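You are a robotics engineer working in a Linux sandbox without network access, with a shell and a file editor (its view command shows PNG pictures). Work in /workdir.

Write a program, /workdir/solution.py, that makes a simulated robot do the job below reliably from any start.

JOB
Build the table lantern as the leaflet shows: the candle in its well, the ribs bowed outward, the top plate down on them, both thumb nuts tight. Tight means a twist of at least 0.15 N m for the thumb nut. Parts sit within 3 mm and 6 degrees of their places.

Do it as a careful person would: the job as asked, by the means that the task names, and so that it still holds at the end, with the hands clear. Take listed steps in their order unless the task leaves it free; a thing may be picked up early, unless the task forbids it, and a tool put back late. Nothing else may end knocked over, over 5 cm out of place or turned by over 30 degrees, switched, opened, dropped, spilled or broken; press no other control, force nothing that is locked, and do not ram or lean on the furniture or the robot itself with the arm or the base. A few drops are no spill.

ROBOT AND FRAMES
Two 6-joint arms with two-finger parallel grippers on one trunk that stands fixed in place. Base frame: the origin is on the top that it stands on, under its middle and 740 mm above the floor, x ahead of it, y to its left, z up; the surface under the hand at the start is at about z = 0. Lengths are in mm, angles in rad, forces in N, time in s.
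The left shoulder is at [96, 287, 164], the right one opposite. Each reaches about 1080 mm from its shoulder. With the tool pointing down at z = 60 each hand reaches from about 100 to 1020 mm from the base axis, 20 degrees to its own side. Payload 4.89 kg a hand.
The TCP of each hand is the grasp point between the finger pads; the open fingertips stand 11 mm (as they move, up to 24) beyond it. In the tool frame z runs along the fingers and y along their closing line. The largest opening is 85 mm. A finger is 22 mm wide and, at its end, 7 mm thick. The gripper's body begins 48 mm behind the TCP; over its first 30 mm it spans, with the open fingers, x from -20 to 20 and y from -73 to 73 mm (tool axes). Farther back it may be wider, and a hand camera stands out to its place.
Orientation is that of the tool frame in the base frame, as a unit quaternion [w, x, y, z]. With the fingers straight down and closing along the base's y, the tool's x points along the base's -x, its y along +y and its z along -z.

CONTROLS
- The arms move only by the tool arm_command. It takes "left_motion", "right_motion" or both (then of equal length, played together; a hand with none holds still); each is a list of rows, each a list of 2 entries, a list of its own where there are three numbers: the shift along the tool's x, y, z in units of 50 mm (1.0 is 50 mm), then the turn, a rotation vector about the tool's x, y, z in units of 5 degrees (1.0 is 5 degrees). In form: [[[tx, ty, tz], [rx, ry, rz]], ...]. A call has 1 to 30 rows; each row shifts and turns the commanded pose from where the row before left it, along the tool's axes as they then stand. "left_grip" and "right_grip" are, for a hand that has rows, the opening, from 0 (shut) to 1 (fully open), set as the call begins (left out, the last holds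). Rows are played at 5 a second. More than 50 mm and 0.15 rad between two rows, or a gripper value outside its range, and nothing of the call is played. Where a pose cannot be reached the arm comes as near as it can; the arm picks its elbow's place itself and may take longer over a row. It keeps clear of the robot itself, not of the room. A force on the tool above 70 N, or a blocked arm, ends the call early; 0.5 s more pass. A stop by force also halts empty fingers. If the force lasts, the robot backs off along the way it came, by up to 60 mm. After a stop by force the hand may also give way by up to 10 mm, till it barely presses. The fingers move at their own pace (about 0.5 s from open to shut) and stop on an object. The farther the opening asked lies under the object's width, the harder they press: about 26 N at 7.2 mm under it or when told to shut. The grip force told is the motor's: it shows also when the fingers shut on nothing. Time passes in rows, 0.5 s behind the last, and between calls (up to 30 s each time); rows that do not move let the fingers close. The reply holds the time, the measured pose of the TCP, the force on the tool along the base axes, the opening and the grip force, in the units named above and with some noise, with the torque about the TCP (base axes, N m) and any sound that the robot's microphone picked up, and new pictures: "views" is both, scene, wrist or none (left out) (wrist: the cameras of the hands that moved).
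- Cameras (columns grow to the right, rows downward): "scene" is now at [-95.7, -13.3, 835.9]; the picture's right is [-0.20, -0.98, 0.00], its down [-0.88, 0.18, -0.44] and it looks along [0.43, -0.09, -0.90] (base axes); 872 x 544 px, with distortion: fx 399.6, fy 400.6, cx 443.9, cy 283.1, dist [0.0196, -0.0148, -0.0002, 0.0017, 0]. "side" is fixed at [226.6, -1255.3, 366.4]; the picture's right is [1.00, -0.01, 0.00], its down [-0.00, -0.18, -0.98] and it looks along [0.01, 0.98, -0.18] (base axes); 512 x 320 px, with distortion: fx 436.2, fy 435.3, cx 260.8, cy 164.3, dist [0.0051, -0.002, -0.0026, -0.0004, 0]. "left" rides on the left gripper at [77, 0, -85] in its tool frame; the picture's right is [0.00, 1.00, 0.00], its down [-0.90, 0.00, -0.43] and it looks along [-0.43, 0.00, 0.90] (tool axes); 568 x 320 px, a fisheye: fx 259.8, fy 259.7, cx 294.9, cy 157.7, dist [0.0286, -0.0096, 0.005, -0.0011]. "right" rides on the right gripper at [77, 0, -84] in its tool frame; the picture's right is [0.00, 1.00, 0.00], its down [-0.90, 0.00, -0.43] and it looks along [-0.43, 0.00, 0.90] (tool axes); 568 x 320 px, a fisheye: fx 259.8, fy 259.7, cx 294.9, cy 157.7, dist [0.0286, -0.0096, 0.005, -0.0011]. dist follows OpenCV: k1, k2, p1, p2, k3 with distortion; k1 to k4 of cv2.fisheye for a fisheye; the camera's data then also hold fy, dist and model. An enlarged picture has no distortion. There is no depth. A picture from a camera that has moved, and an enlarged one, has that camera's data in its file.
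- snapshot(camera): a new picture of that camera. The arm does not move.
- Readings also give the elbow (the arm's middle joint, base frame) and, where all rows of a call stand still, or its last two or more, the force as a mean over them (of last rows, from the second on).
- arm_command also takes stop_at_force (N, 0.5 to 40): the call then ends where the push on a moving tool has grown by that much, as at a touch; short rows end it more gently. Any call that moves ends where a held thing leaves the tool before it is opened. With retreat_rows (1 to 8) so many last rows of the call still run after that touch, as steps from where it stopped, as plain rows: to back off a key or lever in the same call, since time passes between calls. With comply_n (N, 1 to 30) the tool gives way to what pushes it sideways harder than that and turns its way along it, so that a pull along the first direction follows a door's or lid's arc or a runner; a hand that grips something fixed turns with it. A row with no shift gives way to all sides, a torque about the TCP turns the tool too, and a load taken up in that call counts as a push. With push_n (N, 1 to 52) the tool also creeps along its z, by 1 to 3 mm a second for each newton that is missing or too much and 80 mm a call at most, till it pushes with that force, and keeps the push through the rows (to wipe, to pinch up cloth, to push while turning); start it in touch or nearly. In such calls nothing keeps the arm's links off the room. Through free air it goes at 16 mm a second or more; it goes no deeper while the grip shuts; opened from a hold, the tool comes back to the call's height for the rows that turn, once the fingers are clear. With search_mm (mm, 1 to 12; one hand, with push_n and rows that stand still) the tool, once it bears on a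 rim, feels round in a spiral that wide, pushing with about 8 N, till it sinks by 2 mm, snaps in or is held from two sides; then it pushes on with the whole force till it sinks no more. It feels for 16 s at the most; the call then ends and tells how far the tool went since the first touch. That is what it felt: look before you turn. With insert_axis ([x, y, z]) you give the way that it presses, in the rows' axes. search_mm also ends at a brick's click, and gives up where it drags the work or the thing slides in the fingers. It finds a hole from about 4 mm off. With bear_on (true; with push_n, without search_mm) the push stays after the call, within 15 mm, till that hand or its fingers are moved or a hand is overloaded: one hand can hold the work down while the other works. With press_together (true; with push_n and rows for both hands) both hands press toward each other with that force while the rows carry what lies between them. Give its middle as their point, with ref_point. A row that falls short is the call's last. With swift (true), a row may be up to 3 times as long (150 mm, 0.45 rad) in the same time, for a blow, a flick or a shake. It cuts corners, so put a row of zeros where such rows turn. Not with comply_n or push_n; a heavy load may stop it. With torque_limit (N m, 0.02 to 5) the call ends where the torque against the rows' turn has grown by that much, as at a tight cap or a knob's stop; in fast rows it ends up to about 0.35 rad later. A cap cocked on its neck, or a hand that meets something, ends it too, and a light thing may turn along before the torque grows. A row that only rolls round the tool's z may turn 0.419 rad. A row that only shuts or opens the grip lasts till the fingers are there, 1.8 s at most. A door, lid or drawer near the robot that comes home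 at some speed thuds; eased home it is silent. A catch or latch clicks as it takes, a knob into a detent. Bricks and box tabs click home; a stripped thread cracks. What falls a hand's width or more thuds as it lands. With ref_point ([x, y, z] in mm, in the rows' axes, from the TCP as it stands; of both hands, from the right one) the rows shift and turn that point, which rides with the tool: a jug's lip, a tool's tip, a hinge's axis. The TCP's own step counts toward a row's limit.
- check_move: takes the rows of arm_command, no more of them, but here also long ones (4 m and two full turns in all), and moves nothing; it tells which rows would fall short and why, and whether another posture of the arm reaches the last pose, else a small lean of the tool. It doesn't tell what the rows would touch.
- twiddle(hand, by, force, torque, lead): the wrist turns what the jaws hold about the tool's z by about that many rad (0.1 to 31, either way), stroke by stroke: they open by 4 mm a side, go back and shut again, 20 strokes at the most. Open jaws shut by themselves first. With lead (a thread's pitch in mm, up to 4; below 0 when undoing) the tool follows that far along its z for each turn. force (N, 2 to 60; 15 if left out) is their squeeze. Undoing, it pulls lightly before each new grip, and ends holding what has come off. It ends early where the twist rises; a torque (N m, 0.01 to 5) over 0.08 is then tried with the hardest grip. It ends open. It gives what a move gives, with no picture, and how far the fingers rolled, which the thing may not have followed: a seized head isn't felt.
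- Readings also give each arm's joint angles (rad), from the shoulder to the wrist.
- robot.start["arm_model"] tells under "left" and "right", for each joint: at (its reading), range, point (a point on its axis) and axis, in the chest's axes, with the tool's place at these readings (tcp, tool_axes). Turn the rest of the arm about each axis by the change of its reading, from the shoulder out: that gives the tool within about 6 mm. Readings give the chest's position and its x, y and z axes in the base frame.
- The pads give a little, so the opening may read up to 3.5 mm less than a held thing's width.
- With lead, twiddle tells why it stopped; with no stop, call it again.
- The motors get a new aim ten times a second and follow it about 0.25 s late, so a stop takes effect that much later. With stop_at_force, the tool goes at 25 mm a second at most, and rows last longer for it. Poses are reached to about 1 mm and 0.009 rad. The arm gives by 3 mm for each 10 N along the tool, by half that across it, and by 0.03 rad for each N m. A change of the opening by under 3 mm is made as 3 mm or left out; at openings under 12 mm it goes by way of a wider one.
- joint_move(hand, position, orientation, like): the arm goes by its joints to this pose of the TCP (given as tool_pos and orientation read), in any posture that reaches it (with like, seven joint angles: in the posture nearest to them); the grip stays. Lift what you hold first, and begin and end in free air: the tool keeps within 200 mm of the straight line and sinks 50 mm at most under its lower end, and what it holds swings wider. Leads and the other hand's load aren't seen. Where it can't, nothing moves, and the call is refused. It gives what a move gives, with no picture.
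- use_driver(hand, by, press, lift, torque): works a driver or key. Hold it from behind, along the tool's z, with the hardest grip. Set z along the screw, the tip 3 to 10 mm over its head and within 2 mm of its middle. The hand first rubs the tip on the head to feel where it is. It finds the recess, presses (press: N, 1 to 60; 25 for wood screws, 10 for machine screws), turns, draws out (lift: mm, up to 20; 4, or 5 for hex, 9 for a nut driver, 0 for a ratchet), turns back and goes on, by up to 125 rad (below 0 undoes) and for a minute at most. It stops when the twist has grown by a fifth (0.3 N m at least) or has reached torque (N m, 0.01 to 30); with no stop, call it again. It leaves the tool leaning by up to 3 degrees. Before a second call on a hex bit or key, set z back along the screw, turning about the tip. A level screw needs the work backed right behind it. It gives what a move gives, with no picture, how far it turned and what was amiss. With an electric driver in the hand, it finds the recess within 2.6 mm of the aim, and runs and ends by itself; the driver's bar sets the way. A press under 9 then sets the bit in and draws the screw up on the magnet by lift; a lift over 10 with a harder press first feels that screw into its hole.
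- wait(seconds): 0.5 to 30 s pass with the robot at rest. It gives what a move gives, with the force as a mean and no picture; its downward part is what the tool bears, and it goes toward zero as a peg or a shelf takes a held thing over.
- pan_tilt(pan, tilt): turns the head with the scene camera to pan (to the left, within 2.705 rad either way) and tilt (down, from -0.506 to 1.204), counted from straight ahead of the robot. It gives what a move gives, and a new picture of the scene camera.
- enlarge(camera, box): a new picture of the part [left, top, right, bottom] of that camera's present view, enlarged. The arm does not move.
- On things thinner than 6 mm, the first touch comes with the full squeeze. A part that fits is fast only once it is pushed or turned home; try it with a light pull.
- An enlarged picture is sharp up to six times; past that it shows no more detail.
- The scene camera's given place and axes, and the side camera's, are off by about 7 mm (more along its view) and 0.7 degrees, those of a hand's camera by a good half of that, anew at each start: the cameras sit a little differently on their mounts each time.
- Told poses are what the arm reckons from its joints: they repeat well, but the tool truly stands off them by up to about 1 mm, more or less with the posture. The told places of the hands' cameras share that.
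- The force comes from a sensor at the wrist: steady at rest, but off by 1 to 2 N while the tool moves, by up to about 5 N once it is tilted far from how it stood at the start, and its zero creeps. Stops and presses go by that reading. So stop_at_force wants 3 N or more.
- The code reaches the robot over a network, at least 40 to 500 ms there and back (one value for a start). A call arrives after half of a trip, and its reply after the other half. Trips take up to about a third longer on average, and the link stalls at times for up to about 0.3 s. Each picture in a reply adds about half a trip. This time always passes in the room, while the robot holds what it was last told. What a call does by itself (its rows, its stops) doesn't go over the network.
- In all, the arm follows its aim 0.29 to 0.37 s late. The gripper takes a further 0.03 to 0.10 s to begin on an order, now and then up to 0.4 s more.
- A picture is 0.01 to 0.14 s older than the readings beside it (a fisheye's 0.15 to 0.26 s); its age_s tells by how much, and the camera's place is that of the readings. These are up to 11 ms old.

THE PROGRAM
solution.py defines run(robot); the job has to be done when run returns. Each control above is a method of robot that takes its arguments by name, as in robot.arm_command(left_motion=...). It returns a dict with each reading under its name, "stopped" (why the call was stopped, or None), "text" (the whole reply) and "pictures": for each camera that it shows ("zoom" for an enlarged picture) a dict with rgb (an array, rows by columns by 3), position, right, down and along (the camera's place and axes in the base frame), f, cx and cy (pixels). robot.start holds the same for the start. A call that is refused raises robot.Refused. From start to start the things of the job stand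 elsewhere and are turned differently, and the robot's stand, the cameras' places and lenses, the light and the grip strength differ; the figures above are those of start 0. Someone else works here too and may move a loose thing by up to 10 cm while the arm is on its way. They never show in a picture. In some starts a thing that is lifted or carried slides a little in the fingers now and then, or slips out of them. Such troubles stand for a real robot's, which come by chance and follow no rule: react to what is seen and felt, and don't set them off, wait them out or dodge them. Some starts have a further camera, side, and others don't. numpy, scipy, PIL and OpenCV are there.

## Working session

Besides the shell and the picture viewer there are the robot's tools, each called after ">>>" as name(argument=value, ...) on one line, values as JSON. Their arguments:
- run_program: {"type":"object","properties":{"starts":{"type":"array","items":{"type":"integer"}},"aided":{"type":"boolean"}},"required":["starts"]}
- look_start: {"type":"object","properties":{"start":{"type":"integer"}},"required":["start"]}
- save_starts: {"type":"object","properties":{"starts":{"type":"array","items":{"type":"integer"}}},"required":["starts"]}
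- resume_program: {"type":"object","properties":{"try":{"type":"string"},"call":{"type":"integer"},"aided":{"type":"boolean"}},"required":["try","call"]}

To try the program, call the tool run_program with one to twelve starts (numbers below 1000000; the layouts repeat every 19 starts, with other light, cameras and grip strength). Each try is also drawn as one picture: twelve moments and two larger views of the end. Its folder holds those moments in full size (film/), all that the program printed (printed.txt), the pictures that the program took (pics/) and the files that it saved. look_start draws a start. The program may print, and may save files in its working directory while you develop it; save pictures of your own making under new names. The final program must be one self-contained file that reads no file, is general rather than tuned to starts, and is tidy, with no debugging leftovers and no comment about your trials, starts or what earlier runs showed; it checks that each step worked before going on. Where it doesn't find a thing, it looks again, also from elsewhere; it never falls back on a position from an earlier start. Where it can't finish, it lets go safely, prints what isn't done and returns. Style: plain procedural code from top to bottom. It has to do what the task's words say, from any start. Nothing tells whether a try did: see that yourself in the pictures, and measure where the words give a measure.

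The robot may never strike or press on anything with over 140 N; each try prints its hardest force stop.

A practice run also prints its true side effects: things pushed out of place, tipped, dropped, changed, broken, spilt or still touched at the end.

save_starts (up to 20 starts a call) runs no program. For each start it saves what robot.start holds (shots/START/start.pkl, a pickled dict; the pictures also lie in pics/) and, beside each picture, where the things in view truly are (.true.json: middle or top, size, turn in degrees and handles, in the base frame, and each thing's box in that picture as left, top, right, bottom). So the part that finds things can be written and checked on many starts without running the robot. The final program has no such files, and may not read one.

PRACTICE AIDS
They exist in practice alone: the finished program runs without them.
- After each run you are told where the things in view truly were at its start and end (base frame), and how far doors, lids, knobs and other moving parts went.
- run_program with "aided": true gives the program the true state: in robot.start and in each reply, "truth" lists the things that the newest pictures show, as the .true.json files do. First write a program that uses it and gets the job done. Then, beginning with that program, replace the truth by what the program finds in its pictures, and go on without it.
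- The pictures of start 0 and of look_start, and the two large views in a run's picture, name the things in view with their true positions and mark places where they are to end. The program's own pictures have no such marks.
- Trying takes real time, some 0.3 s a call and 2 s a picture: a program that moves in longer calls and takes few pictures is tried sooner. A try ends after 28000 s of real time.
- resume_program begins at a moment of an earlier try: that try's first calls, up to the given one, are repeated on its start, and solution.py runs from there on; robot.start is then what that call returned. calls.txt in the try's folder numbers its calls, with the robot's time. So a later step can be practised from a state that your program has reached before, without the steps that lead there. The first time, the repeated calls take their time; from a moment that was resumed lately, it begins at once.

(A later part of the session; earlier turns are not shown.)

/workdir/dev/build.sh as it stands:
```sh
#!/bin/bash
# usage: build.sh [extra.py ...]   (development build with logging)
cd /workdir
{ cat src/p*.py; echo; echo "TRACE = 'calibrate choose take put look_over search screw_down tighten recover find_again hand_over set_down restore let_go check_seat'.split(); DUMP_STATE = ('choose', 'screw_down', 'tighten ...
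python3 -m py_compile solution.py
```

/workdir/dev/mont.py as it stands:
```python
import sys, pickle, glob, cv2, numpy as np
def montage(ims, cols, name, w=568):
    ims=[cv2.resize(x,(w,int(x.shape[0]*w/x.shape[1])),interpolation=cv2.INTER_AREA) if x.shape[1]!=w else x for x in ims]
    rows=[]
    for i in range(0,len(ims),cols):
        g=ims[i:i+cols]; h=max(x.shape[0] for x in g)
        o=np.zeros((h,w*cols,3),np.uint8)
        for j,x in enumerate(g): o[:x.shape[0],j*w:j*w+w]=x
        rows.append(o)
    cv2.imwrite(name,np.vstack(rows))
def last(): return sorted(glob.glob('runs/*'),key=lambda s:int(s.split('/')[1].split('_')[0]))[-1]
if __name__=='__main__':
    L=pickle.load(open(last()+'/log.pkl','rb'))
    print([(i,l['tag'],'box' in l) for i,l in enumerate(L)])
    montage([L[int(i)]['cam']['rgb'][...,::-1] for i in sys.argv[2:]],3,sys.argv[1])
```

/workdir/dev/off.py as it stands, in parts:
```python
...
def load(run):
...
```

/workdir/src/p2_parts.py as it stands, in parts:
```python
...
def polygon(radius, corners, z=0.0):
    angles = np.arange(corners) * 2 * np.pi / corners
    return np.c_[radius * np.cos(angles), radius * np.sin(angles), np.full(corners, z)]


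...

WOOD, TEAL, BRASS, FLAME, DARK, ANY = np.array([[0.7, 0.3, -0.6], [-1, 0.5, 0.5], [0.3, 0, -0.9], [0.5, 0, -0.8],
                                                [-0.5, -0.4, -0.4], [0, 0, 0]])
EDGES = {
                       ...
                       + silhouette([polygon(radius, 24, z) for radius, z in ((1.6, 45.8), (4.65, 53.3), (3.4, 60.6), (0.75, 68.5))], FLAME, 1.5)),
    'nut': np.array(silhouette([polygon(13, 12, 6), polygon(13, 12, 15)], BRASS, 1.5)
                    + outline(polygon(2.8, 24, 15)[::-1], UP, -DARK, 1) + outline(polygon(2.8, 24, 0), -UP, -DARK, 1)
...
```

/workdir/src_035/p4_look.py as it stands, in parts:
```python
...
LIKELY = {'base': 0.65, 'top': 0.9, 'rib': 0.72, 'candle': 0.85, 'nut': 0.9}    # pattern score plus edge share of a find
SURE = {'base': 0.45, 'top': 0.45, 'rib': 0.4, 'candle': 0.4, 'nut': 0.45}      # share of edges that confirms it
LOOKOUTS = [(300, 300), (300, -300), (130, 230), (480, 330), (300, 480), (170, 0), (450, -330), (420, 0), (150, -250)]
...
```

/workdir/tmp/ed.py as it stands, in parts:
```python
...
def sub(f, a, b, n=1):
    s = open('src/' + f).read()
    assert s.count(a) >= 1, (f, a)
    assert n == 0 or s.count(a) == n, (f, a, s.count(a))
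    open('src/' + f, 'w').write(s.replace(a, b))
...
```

```bash
cd /workdir; cat src/p5_do.py
```

```text
# ---------------------------------------------------------------- choosing a grasp

ENTRY = {'rib': TENON, 'top': ROD_TOP - BASE_TOP - RIB_HEIGHT, 'candle': BASE_TOP - WELL_FLOOR,
         'nut': ROD_TOP - PLATE_TOP}                             # how far it goes in, or down the rods
PROUD = {'rib': 2.5, 'top': 2.5, 'candle': 2.5, 'nut': 9}        # how far above its seat it may stay when put
LOOK_FROM = {'rib': 75, 'top': 130, 'candle': 110, 'nut': 60}    # how far behind its grasp the hand looks at it
NUT_GRASP = shift(z=29) @ turn(z=np.pi / 12) @ DOWN


def opening(kind, grasp):
    return grip_width(kind, grasp) + {'rib': 11, 'top': 24, 'candle': 16, 'nut': 14}[kind]


def usual_grasps(kind):
    """Ways to take a standing part from above: the tool's pose in the part's frame."""
    if kind == 'rib':
        return [shift(out, 0, RIB_HEIGHT - depth) @ DOWN for out, depth in ((20, 15), (20, 10), (14, 2), (8, -7))]
    if kind == 'top':
        return [shift(z=36) @ turn(z=yaw) @ DOWN for yaw in (-np.pi / 2, np.pi / 2)]
    return [turn(z=yaw) @ (shift(z=40) @ DOWN if kind == 'candle' else above(NUT_GRASP, -3)) for yaw in ALL_ROUND]


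def pinches(kind):
    """Where fingers can shut on a part: a point between them, their closing line, and how far they reach below the point."""
    if kind == 'rib':
        heights = np.array([15, 30, 45, 56, 105])
        middles = rib_line(0, heights)
        across = unit(np.cross([0, 1, 0], rib_line(0, heights + 1) - middles))
        return ([(middle, [0, 1, 0], reach) for middle in middles for reach in (5, 14)]
                + [(middle, line, reach) for middle, line in zip(middles[1:4], across[1:4]) for reach in (2, 8)])
    if kind == 'top':
        return [([0, 0, 36], [1, 0, 0], 24)]
    if kind == 'candle':
        return [([0, 0, z], line, reach) for line in polygon(1, 12)[:6] for z, reach in ((32, 15), (25, 8))]
    return [([0, 0, 10.5], line, reach) for line in polygon(1, 24)[1:12:2] for reach in (3.3, 8.5)]


def other_grasps(kind, pose):
    """Ways to take a part however it lies, also with the hand aslant."""
    grasps = []
    for point, line, reach in pinches(kind):
        for y in np.outer([1, -1], pose[:3, :3] @ line):
            z = unit(y[2] * y - UP)
            steep = shift(*apply(pose, point))
            steep[:3, :3] = np.c_[np.cross(y, z), y, z]
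            for tilt in (0, 0.4, -0.4, 0.8, -0.8) if abs(y[2]) < 0.75 else ():
                aside = -11 * tilt / 0.8   # the more aslant, the more it is the finger's corner that reaches down
                grasp = inverse(pose) @ steep @ shift(z=reach - (11 - abs(aside)) * abs(np.sin(tilt))) @ turn(y=tilt)
                grasps.append(grasp @ shift(-aside, 0, -finger_tip(grip_width(kind, grasp))))
    return grasps


def room_to_put(hand, name, grasp, seats):
    """The hand's clearance at each seat (in the base's frame). Parts are put only with the hand about upright."""
    if grasp[2, 2] > -0.93:
        return np.full(len(seats), -1000)
    goals = things['base']['pose'] @ np.array(seats) @ grasp
    return rooms_at(hand, goals, opening(things[name]['kind'], grasp), (0, 30, 80), skip=[name])


def righting_tilt(grasp):
    """The hand's tilt about its closing line at which a part in this grasp is upright."""
    return np.arctan2(grasp[2, 0], -grasp[2, 2])


def passable(kind, grasp):
    """Whether the other hand can take the part over: a rib, if this grasp leaves its top free."""
    return kind == 'rib' and grasp[2, 3] + finger_tip(6) * grasp[2, 2] < 65


def best_to_put(hand, name, seats):
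    """The usual grasp with which this hand can best put the part, and its clearance then."""
    options = [(grasp, room_to_put(hand, name, grasp, seats).max()) for grasp in usual_grasps(things[name]['kind'])]
    return max(options, key=lambda option: min(option[1], 6) - option[0][2, 3] / 4 + 100 * (option[1] > 1))


def grasp_merit(hand, name, grasp, seats, other_can_put):
    """How good it is to take the part like this. A grasp that needs changing before the part is put counts less."""
    kind, goal = things[name]['kind'], things[name]['pose'] @ grasp
    take_room = rooms_at(hand, goal, opening(kind, grasp), (0, 30, 60), (20, 45, LOOK_FROM[kind]), [name])[0]
    if take_room < 1:
        return -np.inf
    lowest = goal[2, 3] + finger_tip(0) * goal[2, 2] - 11 * abs(goal[2, 0])
    merit = min(take_room, 15) / 3 - (lowest - things[name]['pose'][2, 3]) / 2 - effort(hand, behind(goal, 75))[0] / 2
    put_room = room_to_put(hand, name, grasp, seats).max()
    if put_room > 1 and (kind != 'nut' or grasp[2, 2] < -0.99):
        return merit + min(put_room, 6)
    if kind != 'rib':
        return merit - 20 - 6 * righting_tilt(grasp)**2
    return merit - 50 + 30 * other_can_put + 10 * goal[2, 2]**2 if passable(kind, grasp) else -np.inf


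def choose(kind, seats, whim):
    """The part to take next, with the hand and the grasp. The larger the whim, the more the choice is left to chance."""
    fallen = [name for name in loose(kind) if not standing(things[name]['pose'])]
    rounds = [(fallen, True), ([name for name in loose(kind) if name not in fallen], False), (loose(kind), True)]
    can_put = {hand: kind == 'rib' and best_to_put(hand, loose(kind)[0], vacant(kind))[1] > 1 for hand in HANDS}
    for names, aslant in rounds:
        options = [(grasp_merit(hand, name, grasp, seats, can_put[OTHER[hand]]) + whim * dice.normal(), hand, name, grasp) for name in names
                   for grasp in (other_grasps(kind, things[name]['pose']) if aslant else usual_grasps(kind)) for hand in HANDS]
        for merit, hand, name, grasp in sorted(options, key=lambda option: -option[0])[:8]:
            goal = things[name]['pose'] @ grasp
            if merit > -np.inf and plan(hand, behind(goal, LOOK_FROM[kind]), [goal, above(goal, 60)], opening(kind, grasp)):
                return hand, name, grasp
    raise Trouble(f'neither hand can get at the {kind}')


# ---------------------------------------------------------------- taking and putting

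def align(robot, hand, goal, tool=None, point=(0, 0, 0)):
    """Nudges the hand until a point of the tool's frame stands where it is to be at the goal pose."""
    for _ in range(5):
        pose = tool_pose(hand)
        if tool is not None:
            pose[:3, :3] = tool[:3, :3]
        error = apply(goal, point) - apply(pose, point)
        if (abs(error) < [0.55, 0.55, 0.9]).all():
            break
        slide(robot, hand, shift(*error * 0.8) @ arms[hand]['aim'], 10)


def grab(robot, hand, name, grasp):
    """Goes to a part, looks at it and shuts the fingers on it."""
    arm, kind = arms[hand], things[name]['kind']
    goal, width = things[name]['pose'] @ grasp, opening(kind, grasp)
    set_fingers(robot, hand, width)
    passed = arms[OTHER[hand]]['load'] == name
    go(robot, hand, behind(goal, LOOK_FROM[kind]), [goal] if passed else [goal, above(goal, 60)], alone=passed)
    examine(robot, hand, name)
    goal = things[name]['pose'] @ grasp
    if rooms_at(hand, goal, width, backs=(20, 50), skip=[name])[0] < 0:
        raise Trouble(f'no room to take the {name}')
    slide(robot, hand, behind(goal, 50))
    align(robot, hand, behind(goal, 50))
    if slide(robot, hand, behind(arm['aim'], -50), 8, stop_at_force=10) and apart(tool_pose(hand), goal)[0] > 3:
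        things[name]['lost'] = True
        raise Trouble(f'the fingers met something on the way to the {name}')
    set_fingers(robot, hand, 0)
    hold = inverse(tool_pose(hand)) @ things[name]['pose']
    arm.update(load=name, hold=shift(y=-(hold @ grasp)[1, 3]) @ hold, mishaps=0)


def take(robot, hand, name, grasp):
    grab(robot, hand, name, grasp)
    check_load(robot, hand)
    slide(robot, hand, above(arms[hand]['aim'], 15), 4)
    slide(robot, hand, above(arms[hand]['aim'], 45), 15)


def let_go(robot, hand):
    """Opens the fingers round the part, and draws them off it."""
    arm = arms[hand]
    kind = things[arm['load']]['kind']
    arm['load'] = None
    set_fingers(robot, hand, opening(kind, inverse(arm['hold'])))
    slide(robot, hand, behind(arm['aim'], 40), 10)
    slide(robot, hand, behind(arm['aim'], LOOK_FROM[kind] - 40))


def line_up(robot, hand, seat):
    """Brings the part to just above where it enters its seat (in the base's frame)."""
    arm = arms[hand]
    name = arm['load']
    kind = things[name]['kind']

    def goal(height):
        pose = things['base']['pose'] @ seat @ inverse(arm['hold'])
        if rooms_at(hand, pose, grip_width(kind, inverse(arm['hold'])), skip=[name])[0] < -1:
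            raise Trouble(f'no room to put the {name} as it sits in the fingers')
        return above(pose, ENTRY[kind] + height)

    for height in (8, 2):
        check_load(robot, hand)
        examine_lantern(robot, hand)
        slide(robot, hand, goal(height), 10)
    tool = check_load(robot, hand)
    align(robot, hand, goal(2), tool, arm['hold'][:3, 3])


def put(robot, hand, seat):
    """Lowers the part into its seat until it is felt and seen to be in."""
    arm = arms[hand]
    name = arm['load']
    kind = things[name]['kind']
    goal = above(things['base']['pose'] @ seat, ENTRY[kind]) @ inverse(arm['hold'])
    go(robot, hand, above(goal, 45) @ shift(y=9), [goal])
    for offset in ((0, 0), (0, 0), (1.8, 0), (-1.8, 0), (0, 1.5), (0, -1.5), (3.5, 0), (-3.5, 0)):
        line_up(robot, hand, seat @ shift(*offset))
        touched = slide(robot, hand, above(arm['aim'], -ENTRY[kind] - 10), 1.5, stop_at_force=6)
        check_load(robot, hand)
        height = things[name]['pose'][2, 3] - seat[2, 3]
        if touched and height < PROUD[kind]:
            return
        slide(robot, hand, above(arm['aim'], ENTRY[kind] + 20 - height), 5)
    raise Trouble(f'the {name} does not go home')


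def take_note_of_seat(name):
    """Counts a part as installed if, as last seen, it sits in a vacant seat."""
    thing = things[name]
    kind = thing['kind']
    placing = inverse(things['base']['pose']) @ thing['pose']
    for seat in vacant(kind):
        off = inverse(seat) @ placing
        turned = abs(yaw_of(nearest_turn(off, kind, np.eye(4))))
        if np.hypot(*off[:2, 3]) < 2.5 and abs(off[2, 3]) < PROUD[kind] and off[2, 2] > np.cos(0.08) and (turned < 0.08 or kind == 'nut'):
            thing['seat'] = seat @ shift(z=off[2, 3]) @ turn(z=yaw_of(off)) if kind == 'nut' else seat
            thing['pose'] = things['base']['pose'] @ thing['seat']
            return


def check_seat(robot, hand, name):
    """Makes sure that a part that was let go sits in its seat."""
    thing = things[name]
    thing['lost'] = True
    examine_lantern(robot, hand)
    thing['pose'], sure = measure(robot, hand, name, [2, 2, 3, 0.03, 0.03, 0.03], 2)
    if sure:
        thing['lost'] = False
        take_note_of_seat(name)
    if 'seat' not in thing:
        raise Trouble(f'the {name} does not sit right')


# ---------------------------------------------------------------- changing a grasp

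def set_down(robot, hand):
    """Sets the part down on a free spot of the table, upright if the grasp allows it, or else a quarter turn nearer to that."""
    arm = arms[hand]
    name = arm['load']
    kind, grasp = things[name]['kind'], inverse(arm['hold'])
    upright = righting_tilt(grasp)
    tilt = next(tilt for tilt in (upright, upright - np.sign(upright) * np.pi / 2, 0) if abs(tilt) < 1)
    tool = turn(y=tilt) @ DOWN
    part = placed(tool @ arm['hold'], BALLS[kind])
    tool = shift(*-part[:, :2].mean(0), -(part[:, 2] - part[:, 3]).min()) @ tool
    middle = things['base']['pose'][:3, 3]
    spots = ground((150, 480, middle[1] - 330, middle[1] + 330), 25, 0).reshape(-1, 3)
    balls = obstacles(hand)
    free = (cdist(spots, balls[:, :3]) - balls[:, 3]).min(1) - np.ptp(BALLS[kind][:, :3], axis=0).max() / 2
    merits = np.minimum(free, 75) - 0.1 * np.linalg.norm(spots - [330, middle[1], 0], axis=1) + 3 * dice.normal(size=len(spots))
    for index in np.argsort(-merits)[:60]:
        goals = np.array([shift(*spots[index]) @ turn(z=yaw) @ tool for yaw in ALL_ROUND])
        spare = rooms_at(hand, goals, opening(kind, grasp), (6, 60), (40, LOOK_FROM[kind]), [name])
        goal = goals[(np.minimum(spare, 15) - effort(hand, goals)).argmax()]
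        routes = free[index] > 20 and spare.max() > 8 and plan(hand, above(goal, 60), [above(goal, 6)])
        if routes:
            drive(robot, routes)
            slide(robot, hand, above(goal, -40), 3, stop_at_force=5)
            return let_go(robot, hand)
    raise Trouble(f'nowhere to set the {name} down')


def hand_over(robot, giver):
    """Passes a rib to the other hand, which takes it by its top."""
    taker, name = OTHER[giver], arms[giver]['load']
    held = inverse(arms[giver]['hold'])
    grasp = best_to_put(taker, name, vacant('rib'))[0]
    between = unit(held[:3, 2] + grasp[:3, 2])
    tipped = turn(*unit(np.cross(UP, between)) * np.arccos(-between[2])) @ shift(-16, 0, -RIB_HEIGHT / 2)
    middle = things['base']['pose'][:3, 3]
    spots = np.vstack([ground((230, 480, middle[1] - 300, middle[1] + 301), 75, z).reshape(-1, 3) for z in (130, 220, 310)])
    poses = np.array([shift(*spot) @ turn(z=yaw) @ tipped for spot in spots for yaw in ALL_ROUND])
    poses = poses[rooms_at(taker, poses @ grasp, 17, (0, 40), [LOOK_FROM['rib']], [name]) > 12]
    poses = poses[rooms_at(giver, poses @ held, 33, backs=[LOOK_FROM['rib']], load=load_balls(giver)) > 12]
    merits = (np.minimum(np.linalg.norm(poses[:, :2, 3] - middle[:2], axis=1), 200) - poses[:, 2, 3]) / 60
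    merits += 0.3 * dice.normal(size=len(poses)) - effort(giver, poses @ held) / 2
    for pose in poses[np.argsort(-merits)]:
        joints = joints_for(taker, [behind(pose @ grasp, back) for back in (0, 40, LOOK_FROM['rib'])])
        spare = clearance(taker, joints, arm_balls(giver, joints_for(giver, pose @ held)[0]), 17)
        routes = (spare > [0, 12, 12]).all() and plan(giver, pose @ held)
        if routes:
            drive(robot, routes)
            check_load(robot, giver)
            grab(robot, taker, name, grasp)
            if not holds(taker):
                raise Trouble(f'the {taker} hand has missed the {name}')
            let_go(robot, giver)
            check_load(robot, taker)
            return
    raise Trouble(f'the hands cannot meet to pass the {name}')


def install(robot, whim, kind):
    """Takes a part of this kind and puts it into a vacant seat, or changes the grasp on it first."""
    seats = vacant(kind, SEATS[kind][:3] if kind == 'rib' else None) or vacant(kind)   # the ribs of one side come first
    if not any(arms[hand]['load'] for hand in HANDS):
        take(robot, *choose(kind, seats, whim))
    hand = next(hand for hand in HANDS if arms[hand]['load'])
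    arm = arms[hand]
    name, grasp = arm['load'], inverse(arm['hold'])
    if room_to_put(hand, name, grasp, seats).max() <= 0:
        seats = vacant(kind)
    spare = room_to_put(hand, name, grasp, seats)
    if arm['mishaps'] < 3 and spare.max() > 0:
        merits = np.minimum(spare, 6) - effort(hand, things['base']['pose'] @ np.array(seats) @ grasp) / 10
        put(robot, hand, seats[(merits + (spare > 0) * whim * dice.random(len(seats))).argmax()])
        let_go(robot, hand)
        check_seat(robot, hand, name)
    elif arm['mishaps'] < 3 and passable(kind, grasp) and best_to_put(OTHER[hand], name, seats)[1] > 1:
        hand_over(robot, hand)
    else:
        set_down(robot, hand)


# ---------------------------------------------------------------- the nuts

def note_nut(name, pose):
    """Takes the height and the turn of a nut on its rod from this pose."""
    thing = things[name]
    placing = inverse(things['base']['pose']) @ pose
    thing['seat'] = shift(*thing['seat'][:2, 3], placing[2, 3]) @ turn(z=yaw_of(placing))
    thing['pose'] = things['base']['pose'] @ thing['seat']


def grip_nut(robot, hand, name, like):
    """Shuts the fingers on two flats of a nut that is on its rod, with the hand turned about like this."""
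    thing = things[name]
    pose, sure = measure(robot, hand, name, [2, 2, 3, 0.01, 0.01, 0.2], 2)
    if not sure:
        things['top']['lost'] = True
        things[name] = dict(kind='nut', pose=thing['pose'], lost=True)
        raise Trouble(f'cannot see the {name} on its rod')
    note_nut(name, pose)
    thing['pose'] = level(pose)
    carry_along(name)
    goal = nearest_turn(thing['pose'], 'nut', like @ inverse(NUT_GRASP)) @ NUT_GRASP
    slide(robot, hand, goal, 10)
    align(robot, hand, goal)
    set_fingers(robot, hand, 0)
    if abs(readings[hand + '_width'] - grip_width('nut', NUT_GRASP)) > 4:
        raise Trouble(f'the fingers have missed the {name}')


def free_stroke(hand, name):
    """The longest run of poses through which this hand can roll while it holds the nut."""
    joints = joints_for(hand, things[name]['pose'] @ NUT_GRASP)[0]
    poses = posture(hand, [[*joints[:5], arms[hand]['side'] * roll] for roll in np.linspace(-2.6, 2.85, 21)])[0]
    free = rooms_at(hand, poses, 39, (0, 60), skip=[name]) > 1
    return poses[max((run[free[run]] for run in np.split(np.arange(len(free)), np.flatnonzero(~free))), key=len)]


def screw_down(robot, whim, name):
    """Screws a nut down its rod, stroke by stroke, until it meets the top plate."""
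    thing = things[name]
    strokes = {hand: free_stroke(hand, name) for hand in HANDS}
    hand = max(HANDS, key=lambda hand: len(strokes[hand]) - effort(hand, thing['pose'] @ NUT_GRASP)[0] + 3 * whim * dice.normal())
    if len(strokes[hand]) < 6:
        raise Trouble(f'no room to turn the {name}')
    arm, (first, last) = arms[hand], wrist_roll(hand, strokes[hand][[0, -1]])
    set_fingers(robot, hand, 39)
    go(robot, hand, above(strokes[hand][0], 60), strokes[hand][::2])
    examine_lantern(robot, hand)
    for _ in range(int(75 / (last - first))):
        grip_nut(robot, hand, name, arm['aim'])
        hold, near = inverse(tool_pose(hand)) @ thing['pose'], thing['pose'][2, 3] < PLATE_TOP + 1.7
        stopped = roll(robot, hand, last, 0.15 if near else 0.3, push_n=3 if near else 6, torque_limit=0.1)
        note_nut(name, tool_pose(hand) @ hold)
        set_fingers(robot, hand, 39)
        if stopped and near:
            thing['down'] = True
            slide(robot, hand, above(arm['aim'], 60), 15)
            return examine_lantern(robot, hand)
        slide(robot, hand, above(arm['aim'], 2))
        roll(robot, hand, first)
    raise Trouble(f'the {name} does not run down')


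def working_poses(name, whim):
    """Ways to tighten a nut, the best first: the hand that turns it, the pose from which it does,
    and the pose in which the other hand bears on the top plate."""
    nut, top = things[name]['pose'], things['top']['pose']
    side = -np.sign((inverse(top) @ nut)[0, 3])
    rests = np.array([shift(*spot) @ turn(z=heading) @ turn(y=tilt) @ DOWN @ turn(z=spin) @ shift(z=-finger_tip(0))
                      for spot in apply(top, [[28 * side, 48, 6], [28 * side, -48, 6]])
                      for heading in ALL_ROUND for tilt in (0.35, 0.55, 0.75) for spin in ALL_ROUND[::3]])
    grips = np.array([level(nut) @ turn(z=-yaw) @ NUT_GRASP for yaw in ALL_ROUND])
    options = []
    for hand in HANDS:
        other = OTHER[hand]
        alone = rooms_at(other, rests, 0, (25, 200))
        free, alone = rests[alone > 5], alone[alone > 5]
        joints, rolls = joints_for(other, above(free, 25)), wrist_roll(hand, grips)
        spare = np.array([clearance(other, joints, arm_balls(hand, posture), 0) for posture in joints_for(hand, grips)])
        spare = np.min([np.roll(spare, -step, 0) for step in range(-1, 5)], axis=0)
        spare[(rolls < -2.7) | (rolls > 1.1) | (rooms_at(hand, grips, 39, (3, 60), skip=[name]) < 0)] = -1
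        for rest, gap, gaps in zip(free, alone, spare.T):
            if gaps.max() > 5:
                merit = min(gaps.max(), 35) + min(gap, 20) - 15 * rest[2, 2] - effort(other, rest)[0] + 3 * whim * dice.normal()
                options.append((merit, hand, grips[gaps.argmax()], rest))
    return [option[1:] for option in sorted(options, key=lambda option: -option[0])]


def tighten(robot, whim, name):
    """One hand bears on the top plate, so that the lantern cannot turn, while the other twists the nut tight."""
    for hand in HANDS:
        set_fingers(robot, hand, 39)
    options = working_poses(name, whim)
    if not options:
        raise Trouble(f'the hands cannot both get at the {name}')
    hand, grip, rest = options[0]
    other = OTHER[hand]
    set_fingers(robot, other, 0)
    go(robot, hand, above(grip, 60), [grip])
    examine_lantern(robot, hand)
    go(robot, other, above(rest, 25), alone=True)
    if not slide(robot, other, above(rest, -8), 2, stop_at_force=5):
        raise Trouble('the fingers do not find the top plate')
    slide(robot, other, above(arms[other]['aim'], -4), 1)
    for twist in (0.24, 0.24, 0.24, 0.2, 0.2, 0.17):
        grip_nut(robot, hand, name, grip)
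        reply = note(robot.twiddle(hand=hand, by=1.5, lead=PITCH, torque=twist, force=60))
        arms[hand].update(aim=tool_pose(hand), width=readings[hand + '_width'])
        set_fingers(robot, hand, 39)
        slide(robot, hand, above(arms[hand]['aim'], 60), 15)
        if 'rose to the torque asked for' in reply['text'].lower() + (reply['stopped'] or ''):
            things[name]['tight'] = True
            slide(robot, other, above(arms[other]['aim'], 30), 10)
            return
    raise Trouble(f'the {name} does not get tight')


# ---------------------------------------------------------------- the job

def free_hands(robot):
    """Notes what has been dropped, opens the empty hands and lifts both."""
    for hand in HANDS:
        arm = arms[hand]
        if arm['load'] and not holds(hand):
            things[arm['load']]['lost'] = True
            arm['load'] = None
        if not arm['load'] and readings[hand + '_gripper_force'] > 5 and readings[hand + '_width'] > 2:
            set_fingers(robot, hand, min(readings[hand + '_width'] + 14, 85))
    for hand in sorted(HANDS, key=lambda hand: arms[hand]['load'] is not None):
        arm = arms[hand]
        if not arm['load'] and arm['aim'][2, 2] > -0.95 and rooms_at(hand, behind(arm['aim'], 50), arm['width'])[0] > 0:
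            slide(robot, hand, behind(arm['aim'], 50), 15)
        rise(robot, hand, min(arm['aim'][2, 3] + 180, 280))
        if not arm['load'] and clearance(hand, joints_now(hand), obstacles(hand, joints_now(OTHER[hand])), 85)[0] > 10:
            set_fingers(robot, hand, 85)


def recover(robot):
    """After a mishap: frees the hands, and finds whatever has been dropped or moved."""
    free_hands(robot)
    for hand in HANDS:
        arms[hand]['mishaps'] += 1
    held = [arms[hand]['load'] for hand in HANDS]
    for name in [name for name in things if things[name].get('lost') and name not in held]:
        find_again(robot, name)
        if 'seat' not in things[name]:
            take_note_of_seat(name)


def clear_away(robot, whim):
    """Sets down whatever is still held, and takes the hands clear."""
    for thing in things.values():
        thing['lost'] = False
    free_hands(robot)
    for hand in HANDS:
        if arms[hand]['load']:
            set_down(robot, hand)
            return False
    return True


def persist(robot, step, *arguments):
    """Repeats a step until it says that it is done, and puts things right after each mishap. Returns whether it is done."""
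    mishaps, upset = 0, False
    for _ in range(16):
        try:
            if upset:
                recover(robot)
            upset = False
            if step(robot, max(mishaps - 1, 0), *arguments):
                return True
        except (Trouble, robot.Refused) as trouble:
            print(trouble)
            mishaps, upset = mishaps + 1, True
    return False


def to_do():
    """The steps that are left, in the leaflet's order: words for each, its function and what it deals with."""
    seated = [thing['kind'] for thing in things.values() if 'seat' in thing]
    steps = [(f'putting a {kind} in its place', install, kind)
             for kind in ('candle', 'rib', 'top', 'nut') for _ in range(PARTS[kind] - seated.count(kind))]
    for words, step, mark in (('screwing down', screw_down, 'down'), ('tightening', tighten, 'tight')):
        steps += [(f'{words} {name}', step, name) for name in ('nut 1', 'nut 2') if mark not in things.get(name, {})]
    return steps


def make_headway(robot, whim, left):
    """Does the next step, unless fewer than so many are left. Returns whether that is so by then."""
    if len(to_do()) >= left:
        _, step, subject = to_do()[0]
        step(robot, whim, subject)
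    return len(to_do()) < left


def run(robot):
    get_ready(robot)
    going = persist(robot, survey)
    while going and to_do():
        going = persist(robot, make_headway, len(to_do()))
    persist(robot, clear_away)
    print('Not done: ' + ', '.join(step[0] for step in to_do()) if to_do() else 'The lantern is built.')
```

```bash
cd /workdir; cat dev/debug.py dev/off.py dev/x9.py tmp/ed.py dev/lg.sh; ls tmp/room_*.pkl; ls runs | tail -20
```

```text
# ================= development logging (not part of the program)
import pickle, copy, time as _time, traceback as _tb
np.set_printoptions(suppress=True, precision=2, linewidth=200)
_states = {}
_log = open('log.txt', 'w', buffering=1)
class _Store:
    '''keeps entries on disk; each picture once'''
    seen = {}
    def __init__(s, tag): s.tag, s.n = tag, 0
    def __len__(s): return s.n
    def append(s, e):
        vs = []
        for v in e['views']:
            if '_id' not in v:
                v['_id'] = _Store.seen['n'] = _Store.seen.get('n', 0) + 1
                pickle.dump(('view', v['_id'], dict({k: x for k, x in v.items() if k not in ('tones', 'rgb')}, png=cv2.imencode('.png', v['rgb'])[1])), _disk)
            vs.append(v['_id'])
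        pickle.dump((s.tag, s.n, dict(e, views=vs)), _disk); _disk.flush(); s.n += 1
_disk = open('log.stream', 'wb')
_fits, _spots = _Store('fits'), _Store('spots')
_depth, _calls, _scores, _quiet, _truth = [0], [0], [], [0], {}
def _p(*a): print('%4d %4.0f' % (_calls[0], readings.get('clock', 0)) + ' ' * _depth[0], *a, file=_log)
def _ps(T): return '(%.1f %.1f %.1f|%.1f t%.1f)' % (*T[:3, 3], np.degrees(yaw_of(T)), np.degrees(np.arccos(np.clip(abs(T[2, 2]), 0, 1))))
def _short(a):
    if isinstance(a, np.ndarray): return _ps(a) if a.shape == (4, 4) else str(a) if a.size < 7 else '..'
    if isinstance(a, (list, tuple)): return '[' + ' '.join(map(_short, a)) + ']' if len(a) < 7 else '[%d]' % len(a)
    if isinstance(a, (float, np.floating)): return '%.2f' % a
    if isinstance(a, (str, int, bool, np.bool_)) or a is None: return str(a)
    return ''
def _trace(name):
    f = globals().get(name)
    if f is None: return
    def g(*a, **k):
        if name in DUMP_STATE: _states[_calls[0]] = copy.deepcopy(({h: dict(a, lens=dict(a['lens'], rgb=None)) for h, a in arms.items()}, things, room, {k: v for k, v in readings.items() if k != 'truth'}))
        _p(name, *map(_short, a)); _depth[0] += 1
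        try:
            r = f(*a, **k)
            if r is not None: _p('->', _short(r))
            return r
        except Trouble as e:
            if not hasattr(e, 'seen'): e.seen = 1; _p('TROUBLE', e)
            raise
        finally: _depth[0] -= 1
    globals()[name] = g
for _n in TRACE: _trace(_n)
_fit = fit_edges
def fit_edges(views, kind, guess, slack, reach, *a, **k):
    r = _fit(views, kind, guess, slack, reach, *a, **k)
    if _quiet[0] == 2: _tmp.append(dict(views=views, kind=kind, guess=guess, slack=slack, reach=reach, a=a, k=k, r=r, mount={h: arms[h]['mount'] for h in HANDS}))
    if _quiet[0]: return r
    d = inverse(guess) @ r[0]
    _p('fit#%d' % len(_fits), kind, '%.2f' % r[1], _ps(r[0]), d[:3, 3], np.degrees(rotvec(d)))
    _fits.append(dict(views=views, kind=kind, guess=guess, slack=slack, reach=reach, a=a, k=k, r=r, mount={h: arms[h]['mount'] for h in HANDS}))
    return r
_spot = spot
def spot(views, kind, count, *a, **k):
    r = _spot(views, kind, count, *a, **k)
    _p('spot#%d' % len(_spots), kind, len(views))
    _scores[:] = [s for s, p in r]
    _spots.append(dict(views=list(views), kind=kind, count=count, a=a, room=copy.deepcopy(room), mount={h: arms[h]['mount'] for h in HANDS}))
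    return r[:count]
_confirm = confirm
def confirm(views, kind, pose):
    _quiet[0] = 1; r = _confirm(views, kind, pose); _quiet[0] = 0
    sc = _scores.pop(0) if _scores else 0
    if sc + r[1] > LIKELY[kind] - 0.2: _p('  cand %.2f+%.2f=%.2f' % (sc, r[1], sc + r[1]), _ps(r[0]), '' if sc + r[1] > LIKELY[kind] else 'no')
    return r
_check = check_load
def check_load(robot, hand):
    _quiet[0] = 2; h0 = arms[hand]['hold']; _tmp.clear()
    try: return _check(robot, hand)
    finally:
        _quiet[0] = 0
        if _tmp:
            f = max(_tmp, key=lambda f: f['r'][1]); d = inverse(h0) @ arms[hand]['hold']
            _p(' load#%d' % len(_fits), f['kind'], '%.2f (first %.2f)' % (f['r'][1], _tmp[0]['r'][1]), _ps(things[arms[hand]['load']]['pose']), d[:3, 3], np.degrees(rotvec(d)), 'SLID' if abs(d[2, 3]) > 2 else ''); _fits.append(f)
_tmp = []
_map = map_room
def map_room(views):
    _spots.append(dict(views=list(views), kind='room', room=copy.deepcopy(room), mount={h: arms[h]['mount'] for h in HANDS}))
    r = _map(views)
    _p('room#%d' % (len(_spots) - 1), room['walls'], [k[-1] for k in room['fixed'] if 'leaflet' in k], *['%.2f(%d %d|%d)' % (s, *p[:2, 3], np.degrees(yaw_of(p))) for s, p in r or []])
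    return r
_play = play
def play(robot, hand, poses, **k):
    r = _play(robot, hand, poses, **k)
    if r or any('grip' not in x for x in k): _p('play', hand, k, _ps(tool_pose(hand)), 'short', (tool_pose(hand) - poses[-1])[:3, 3], 'F', readings[hand + '_ft_force'], 'w', readings[hand + '_width'], (r or '')[:150])
    return r
class _Robot:
    def __init__(s, robot): s.robot = robot; s.start = robot.start; s.Refused = robot.Refused
    def __getattr__(s, n):
        def f(**k):
            try: r = getattr(s.robot, n)(**k)
            finally: _calls[0] += 1
            if n in ('twiddle',) or 'search_mm' in k or 'torque_limit' in k:
                h = k.get('hand') or ('left' if 'left_motion' in k else 'right'); _p(n, {a: b for a, b in k.items() if 'motion' not in a}, r[h + '_tool_pos'], 'roll', r[h + '_joint angles'][-1], 'F', r['left_ft_force'], r['right_ft_force'], 'T', r[h + '_wrist_torque'][2], r[h + '_gripper_force'], '|'.join(l for l in r['text'].split('\n') if not l.startswith(('left', 'right', 'chest', 'head', 'clock')))[:130])
            if 'truth' in r: _truth[_calls[0]] = r['truth']
            return r
        return f
_sift = sift
def sift(views, name, *a):
    r = _sift(views, name, *a); kind = things[name]['kind']; c = (r[1] @ shift(*MIDDLE[kind]))[:, :3, 3]
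    _p('sift#%d' % len(_spots), len(views), *['%.2f(%d %d %d t%d)' % (r[0][k], *c[k], np.degrees(np.arccos(r[1][k, 2, 2].clip(-1, 1)))) for k in distinct(c, 30, 3)])
    _spots.append(dict(views=list(views), name=name, a=a, room=copy.deepcopy(room), things=copy.deepcopy(things), mount={h: arms[h]['mount'] for h in HANDS}, best=r[1][0]))
    return r
_make_out = make_out
def make_out(views, name, rough):
    _quiet[0] = 1
    try: r = _make_out(views, name, rough)
    finally: _quiet[0] = 0
    _p('made out#%d' % len(_fits), name, '%.2f' % r[1], _ps(r[0]), 'axis', r[0][:3, 2])
    _fits.append(dict(views=views, rough=rough, name=name, things=copy.deepcopy(things), room=copy.deepcopy(room), kind=things[name]['kind'], r=r, a=(screens(name),), mount={h: arms[h]['mount'] for h in HANDS}))
    return r
_run = run
_calls[0] = globals().get('FIRST_CALL', 0)
def run(robot):
    t = _time.time()
    try: _run(_Robot(robot))
    except Exception: print('\n'.join(l[:150] for l in _tb.format_exc().split('\n') if '^^' not in l and '~~' not in l and ', in g' not in l and 'f(*a' not in l)[-500:], file=_log); print(_tb.format_exc().split('\n')[-2])
    _p('end; real', round(_time.time() - t), 'cpu', round(_time.process_time()), 'MB', __import__('resource').getrusage(0).ru_maxrss // 1024)
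    pickle.dump(dict(arms=arms, room=room, things=things, calls=_calls[0], states=_states, truth=_truth), open('log.pkl', 'wb'))
import sys, pickle, glob, cv2, numpy as np, time, types
np.set_printoptions(suppress=True, precision=2, linewidth=200)
S = types.ModuleType('S')
src = ''.join(open(f).read() for f in sorted(glob.glob('/workdir/src/p*.py')))
exec(compile(src, 'src', 'exec'), S.__dict__)
sys.path.insert(0, '/workdir/dev')
from mont import montage
def load(run):
    L = pickle.load(open(glob.glob(f'/workdir/runs/{run}*')[0] + '/log.pkl', 'rb'))
    stream = glob.glob(f'/workdir/runs/{run}*')[0] + '/log.stream'
    if 'fits' not in L:
        L['fits'], L['spots'], V = [], [], {}
        with open(stream, 'rb') as f:
            while f.peek(1):
                tag, n, e = pickle.load(f)
                if tag == 'view': e['rgb'] = cv2.imdecode(e.pop('png'), 1); V[n] = e
                else: e['views'] = [V[i] for i in e['views']]; L[tag].append(e)
    for k in ('arms', 'room', 'things'):
        getattr(S, k).clear(); getattr(S, k).update(L[k])
    return L
def use(e):
    for h in S.HANDS: S.arms[h]['mount'] = e['mount'][h]
    if 'room' in e:
        S.room.clear(); S.room.update({k: (dict(v) if isinstance(v, dict) else np.copy(v)) for k, v in e['room'].items()})
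def ps(T): return '(%.1f %.1f %.1f|%.1f t%.1f)' % (*T[:3, 3], np.degrees(S.yaw_of(T)), np.degrees(np.arccos(np.clip(abs(T[2, 2]), 0, 1))))
def show(m): return ' '.join('%.2f(%d %d|%d)' % (s, *p[:2, 3], np.degrees(S.yaw_of(p))) for s, p in m)
def draw(view, kind, pose, balls=np.zeros((0, 4)), size=568):
    im = np.ascontiguousarray(view['rgb'][..., ::-1]); k = size / im.shape[1]
    im = cv2.resize(im, None, fx=k, fy=k, interpolation=cv2.INTER_CUBIC)
    f = S.find_edges(view, S.eye_of(view), S.EDGES[kind], pose, balls, 0.6)
    if f is not None:
        px = S.project(view, S.apply(pose, f[0])); ok = f[4] & (abs(((px - f[1]) * f[2]).sum(1) / f[3]) < 0.3)
        for p, o in zip(px, ok): cv2.circle(im, tuple(np.round(((p + 0.5) * k - 0.5) * 16).astype(int)), 20, (0, 255, 0) if o else (0, 0, 255), -1, cv2.LINE_AA, 4)
    return im
def run(robot):
    get_ready(robot)
    persist(robot, survey)
import re
def sub(f, a, b, n=1):
    s = open('src/' + f).read()
    assert s.count(a) >= 1, (f, a)
    assert n == 0 or s.count(a) == n, (f, a, s.count(a))
    open('src/' + f, 'w').write(s.replace(a, b))
def between(f, start, end, new):
    s = open('src/' + f).read()
    i = s.index(start); j = s.index(end, i) if end else len(s)
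    open('src/' + f, 'w').write(s[:i] + new + s[j:])
#!/bin/bash
# compact log of a run
f=$(ls -d /workdir/runs/$1*/ | head -1)log.txt
grep -v "  -> \|choose\|cand \|spot#\|search \| room[ #]" $f | grep -v "fit#[0-9]* base 0.[89]\|fit#[0-9]* base 1.0\|fit#[0-9]* rods\|load#[0-9]* rib 0.[89]. (first 0.[89]\|stop_at_force.: 10.*w [0-9.]* $" | cut -c1-${2:-150}
tmp/room_101.pkl
tmp/room_102.pkl
tmp/room_103.pkl
tmp/room_104.pkl
tmp/room_105.pkl
tmp/room_106.pkl
tmp/room_107.pkl
tmp/room_108.pkl
tmp/room_109.pkl
tmp/room_110.pkl
tmp/room_111.pkl
tmp/room_112.pkl
tmp/room_113.pkl
tmp/room_114.pkl
tmp/room_115.pkl
tmp/room_116.pkl
tmp/room_117.pkl
tmp/room_118.pkl
tmp/room_119.pkl
tmp/room_120.pkl
tmp/room_121.pkl
tmp/room_122.pkl
tmp/room_123.pkl
tmp/room_124.pkl
tmp/room_125.pkl
tmp/room_126.pkl
tmp/room_127.pkl
tmp/room_128.pkl
035_start128
036_start128
037_start128
038_start128
039_start128
040_start128
041_start129
041_start130
042_start131
042_start132
042_start133
042_start134
042_start135
042_start136
042_start137
042_start138
042_start139
042_start140
042_start141
042_start142
```

```bash
cd /workdir; python3 - <<'E'
exec(open('tmp/ed.py').read())
sub('p2_parts.py', """WOOD, TEAL, BRASS, FLAME, DARK, ANY = np.array([[0.7, 0.3, -0.6], [-1, 0.5, 0.5], [0.3, 0, -0.9], [0.5, 0, -0.8],
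                                                [-0.5, -0.4, -0.4], [0, 0, 0]])""", """WOOD, TEAL, FLAME, DARK, ANY = np.array([[0.7, 0.3, -0.6], [-1, 0.5, 0.5], [0.5, 0, -0.8], [-0.5, -0.4, -0.4], [0, 0, 0]])""")
sub('p2_parts.py', "polygon(13, 12, 15)], BRASS, 1.5)", "polygon(13, 12, 15)], ANY, 1.5)")
sub('p4_look.py', "'candle': 0.4, 'nut': 0.45}", "'candle': 0.4, 'nut': 0.5}")
E
grep -n "room\b\|room#\|TROUBLE" runs/042_start131/log.txt | head -30; python3 -c "
import pickle
d=pickle.load(open('tmp/room_112.pkl','rb'))
print(type(d), d.keys() if isinstance(d,dict) else len(d))
for k,v in d.items(): print(k, type(v), len(v) if hasattr(v,'__len__') else v)
"; ls dev; ls runs/042_start131/pics | head -20
```

```text
1:   4    2 room [636. 576.] 0.86(400 64|2) 0.39(484 -224|29) 0.32(416 -660|-4) 0.25(424 364|-12) 0.17(656 -480|15)
2:   6    8 room [636. 624.] 0.91(408 60|2) 0.51(104 -248|-29) 0.41(148 216|-15) 0.39(484 -232|29) 0.32(416 -660|-4)
8:   6    8  TROUBLE the right hand cannot look at the base
10:   9   11 room [636. 624.] 0.91(408 60|2) 0.53(104 -248|-29) 0.44(176 268|-26) 0.44(540 524|-8) 0.39(484 -232|29)
11:  10   11 room [636. 624.] 0.91(408 60|2) 0.53(104 -248|-29) 0.44(176 268|-26) 0.44(540 524|-8) 0.39(484 -232|29)
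17:  10   11  TROUBLE the right hand cannot look at the base
19:  13   15 room [636. 624.] 0.91(408 60|2) 0.53(104 -248|-29) 0.44(172 268|-26) 0.44(540 524|-8) 0.39(484 -232|29)
20:  14   15 room [636. 624.] 0.91(408 60|2) 0.53(104 -248|-29) 0.45(176 268|-26) 0.44(540 524|-8) 0.39(484 -232|29)
31:  18   27  TROUBLE the right hand cannot look at the base
33:  21   29 room [636. 624.] 0.81(400 156|-4) 0.80(492 452|-29) 0.51(424 -144|9) 0.32(416 -660|-4) 0.29(160 -288|0)
34:  23   35 room [636. 624.] 0.81(400 156|-4) 0.76(488 444|-29) 0.51(424 -144|9) 0.40(140 -28|6) 0.32(416 -660|-4)
62:  62   90 room [636. 624.] 0.88(408 68|2) 0.45(180 268|-18) 0.45(184 -400|-8) 0.39(492 356|-29) 0.34(140 -68|8)
155:  81  206  TROUBLE cannot find every rib
157:  85  217 room [636. 628.] 0.67(400 88|2) 0.60(160 268|-12) 0.44(172 -176|15) 0.31(428 -440|-26) 0.27(620 528|-6)
158:  89  224 room [636. 628.] 0.88(404 72|0) 0.56(176 268|-18) 0.42(172 -176|15) 0.34(420 -660|-2) 0.28(476 364|-29)
186: 127  277 room [636. 628.] 0.88(408 64|2) 0.48(184 -392|-9) 0.43(184 264|-19) 0.34(144 -80|8) 0.33(420 -660|-2)
279: 145  378  TROUBLE cannot find every rib
281: 149  389 room [636. 628.] 0.67(404 88|2) 0.62(164 268|-13) 0.44(172 -176|15) 0.28(460 -380|-29) 0.27(620 528|-6)
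282: 153  396 room [636. 628.] 0.88(404 72|0) 0.55(172 264|-15) 0.42(172 -176|15) 0.34(416 -660|-2) 0.28(476 364|-29)
310: 191  448 room [636. 628.] 0.89(412 64|2) 0.47(184 -392|-9) 0.43(184 260|-19) 0.35(140 -64|6) 0.34(416 -660|-2)
406: 209  551  TROUBLE cannot find every rib
408: 213  562 room [636. 628.] 0.68(404 88|2) 0.60(164 268|-13) 0.44(172 -176|15) 0.31(428 -452|-26) 0.26(620 532|-6)
409: 217  569 room [636. 628.] 0.87(404 64|2) 0.58(176 260|-18) 0.42(172 -176|15) 0.34(420 -660|-2) 0.29(476 356|-29)
437: 256  626 room [636. 628.] 0.88(412 64|2) 0.47(184 -392|-9) 0.43(184 260|-19) 0.35(144 -72|8) 0.34(420 -660|-2)
<class 'dict'> dict_keys(['arms', 'spots', 'leaflets'])
arms <class 'dict'> 2
spots <class 'list'> 2
leaflets <class 'list'> 1
build.sh
debug.py
e1.py
e2.py
e3.py
e4.py
e5.py
e6.py
e7.py
e8.py
e9.py
fake.py
fit0.py
fits.py
geo1.py
geo2.py
geo3.py
lg.sh
lib0.py
mkstate.py
mont.py
off.py
plan.py
rect.py
state.py
t1.py
t10.py
t11.py
t12.py
t13.py
t14.py
t2.py
t3.py
t4.py
t5.py
t6.py
t7.py
t8.py
t9.py
t_maps.py
t_wp.py
x1.py
x2.py
x3.py
x4.py
x5.py
x6.py
x7.py
x8.py
x9.py
000_left.json
000_left.png
000_right.json
000_right.png
000_scene.json
000_scene.png
000_side.json
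000_side.png
003_left.json
003_left.png
004_right.json
004_right.png
007_left.json
007_left.png
009_left.json
009_left.png
010_right.json
010_right.png
011_left.json
011_left.png
```

```bash
cd /workdir; python3 - <<'E'
import pickle, numpy as np
d=pickle.load(open('tmp/room_112.pkl','rb'))
print(d['leaflets']); print([ (type(s), len(s)) for s in d['spots']]); print(d['spots'][0].keys() if isinstance(d['spots'][0],dict) else '')
import sys; sys.path.insert(0,'dev')
from mont import montage
import inspect; print(inspect.getsource(montage))
E
python3 - <<'E'
import cv2, numpy as np
r='/workdir/runs/042_start131/pics/'
ims=[cv2.imread(r+n) for n in ('000_scene.png','000_left.png','000_right.png','003_left.png','004_right.png','007_left.png')]
ims=[cv2.resize(i,(568,320)) for i in ims]
cv2.imwrite('/workdir/tmp/a.png', np.vstack([np.hstack(ims[0:2]),np.hstack(ims[2:4]),np.hstack(ims[4:6])]))
E
```

```text
[(513.0, 69.0, 133.0)]
[(<class 'dict'>, 6), (<class 'dict'>, 6)]
dict_keys(['views', 'kind', 'count', 'a', 'room', 'mount'])
def montage(ims, cols, name, w=568):
    ims=[cv2.resize(x,(w,int(x.shape[0]*w/x.shape[1])),interpolation=cv2.INTER_AREA) if x.shape[1]!=w else x for x in ims]
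    rows=[]
    for i in range(0,len(ims),cols):
        g=ims[i:i+cols]; h=max(x.shape[0] for x in g)
        o=np.zeros((h,w*cols,3),np.uint8)
        for j,x in enumerate(g): o[:x.shape[0],j*w:j*w+w]=x
        rows.append(o)
    cv2.imwrite(name,np.vstack(rows))
```

View /workdir/tmp/a.png

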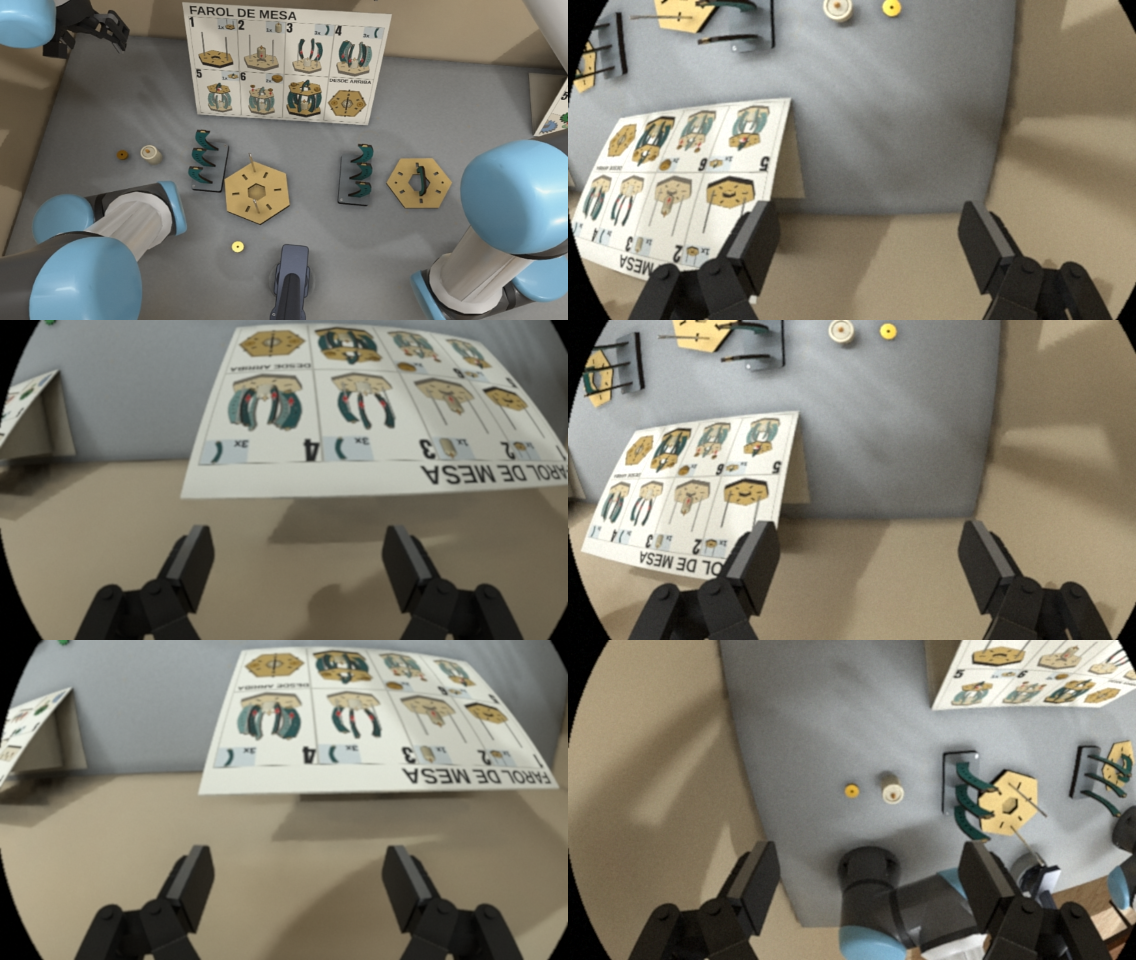

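```bash
cd /workdir; dev/build.sh dev/x9.py
```

```text
(no output)
```

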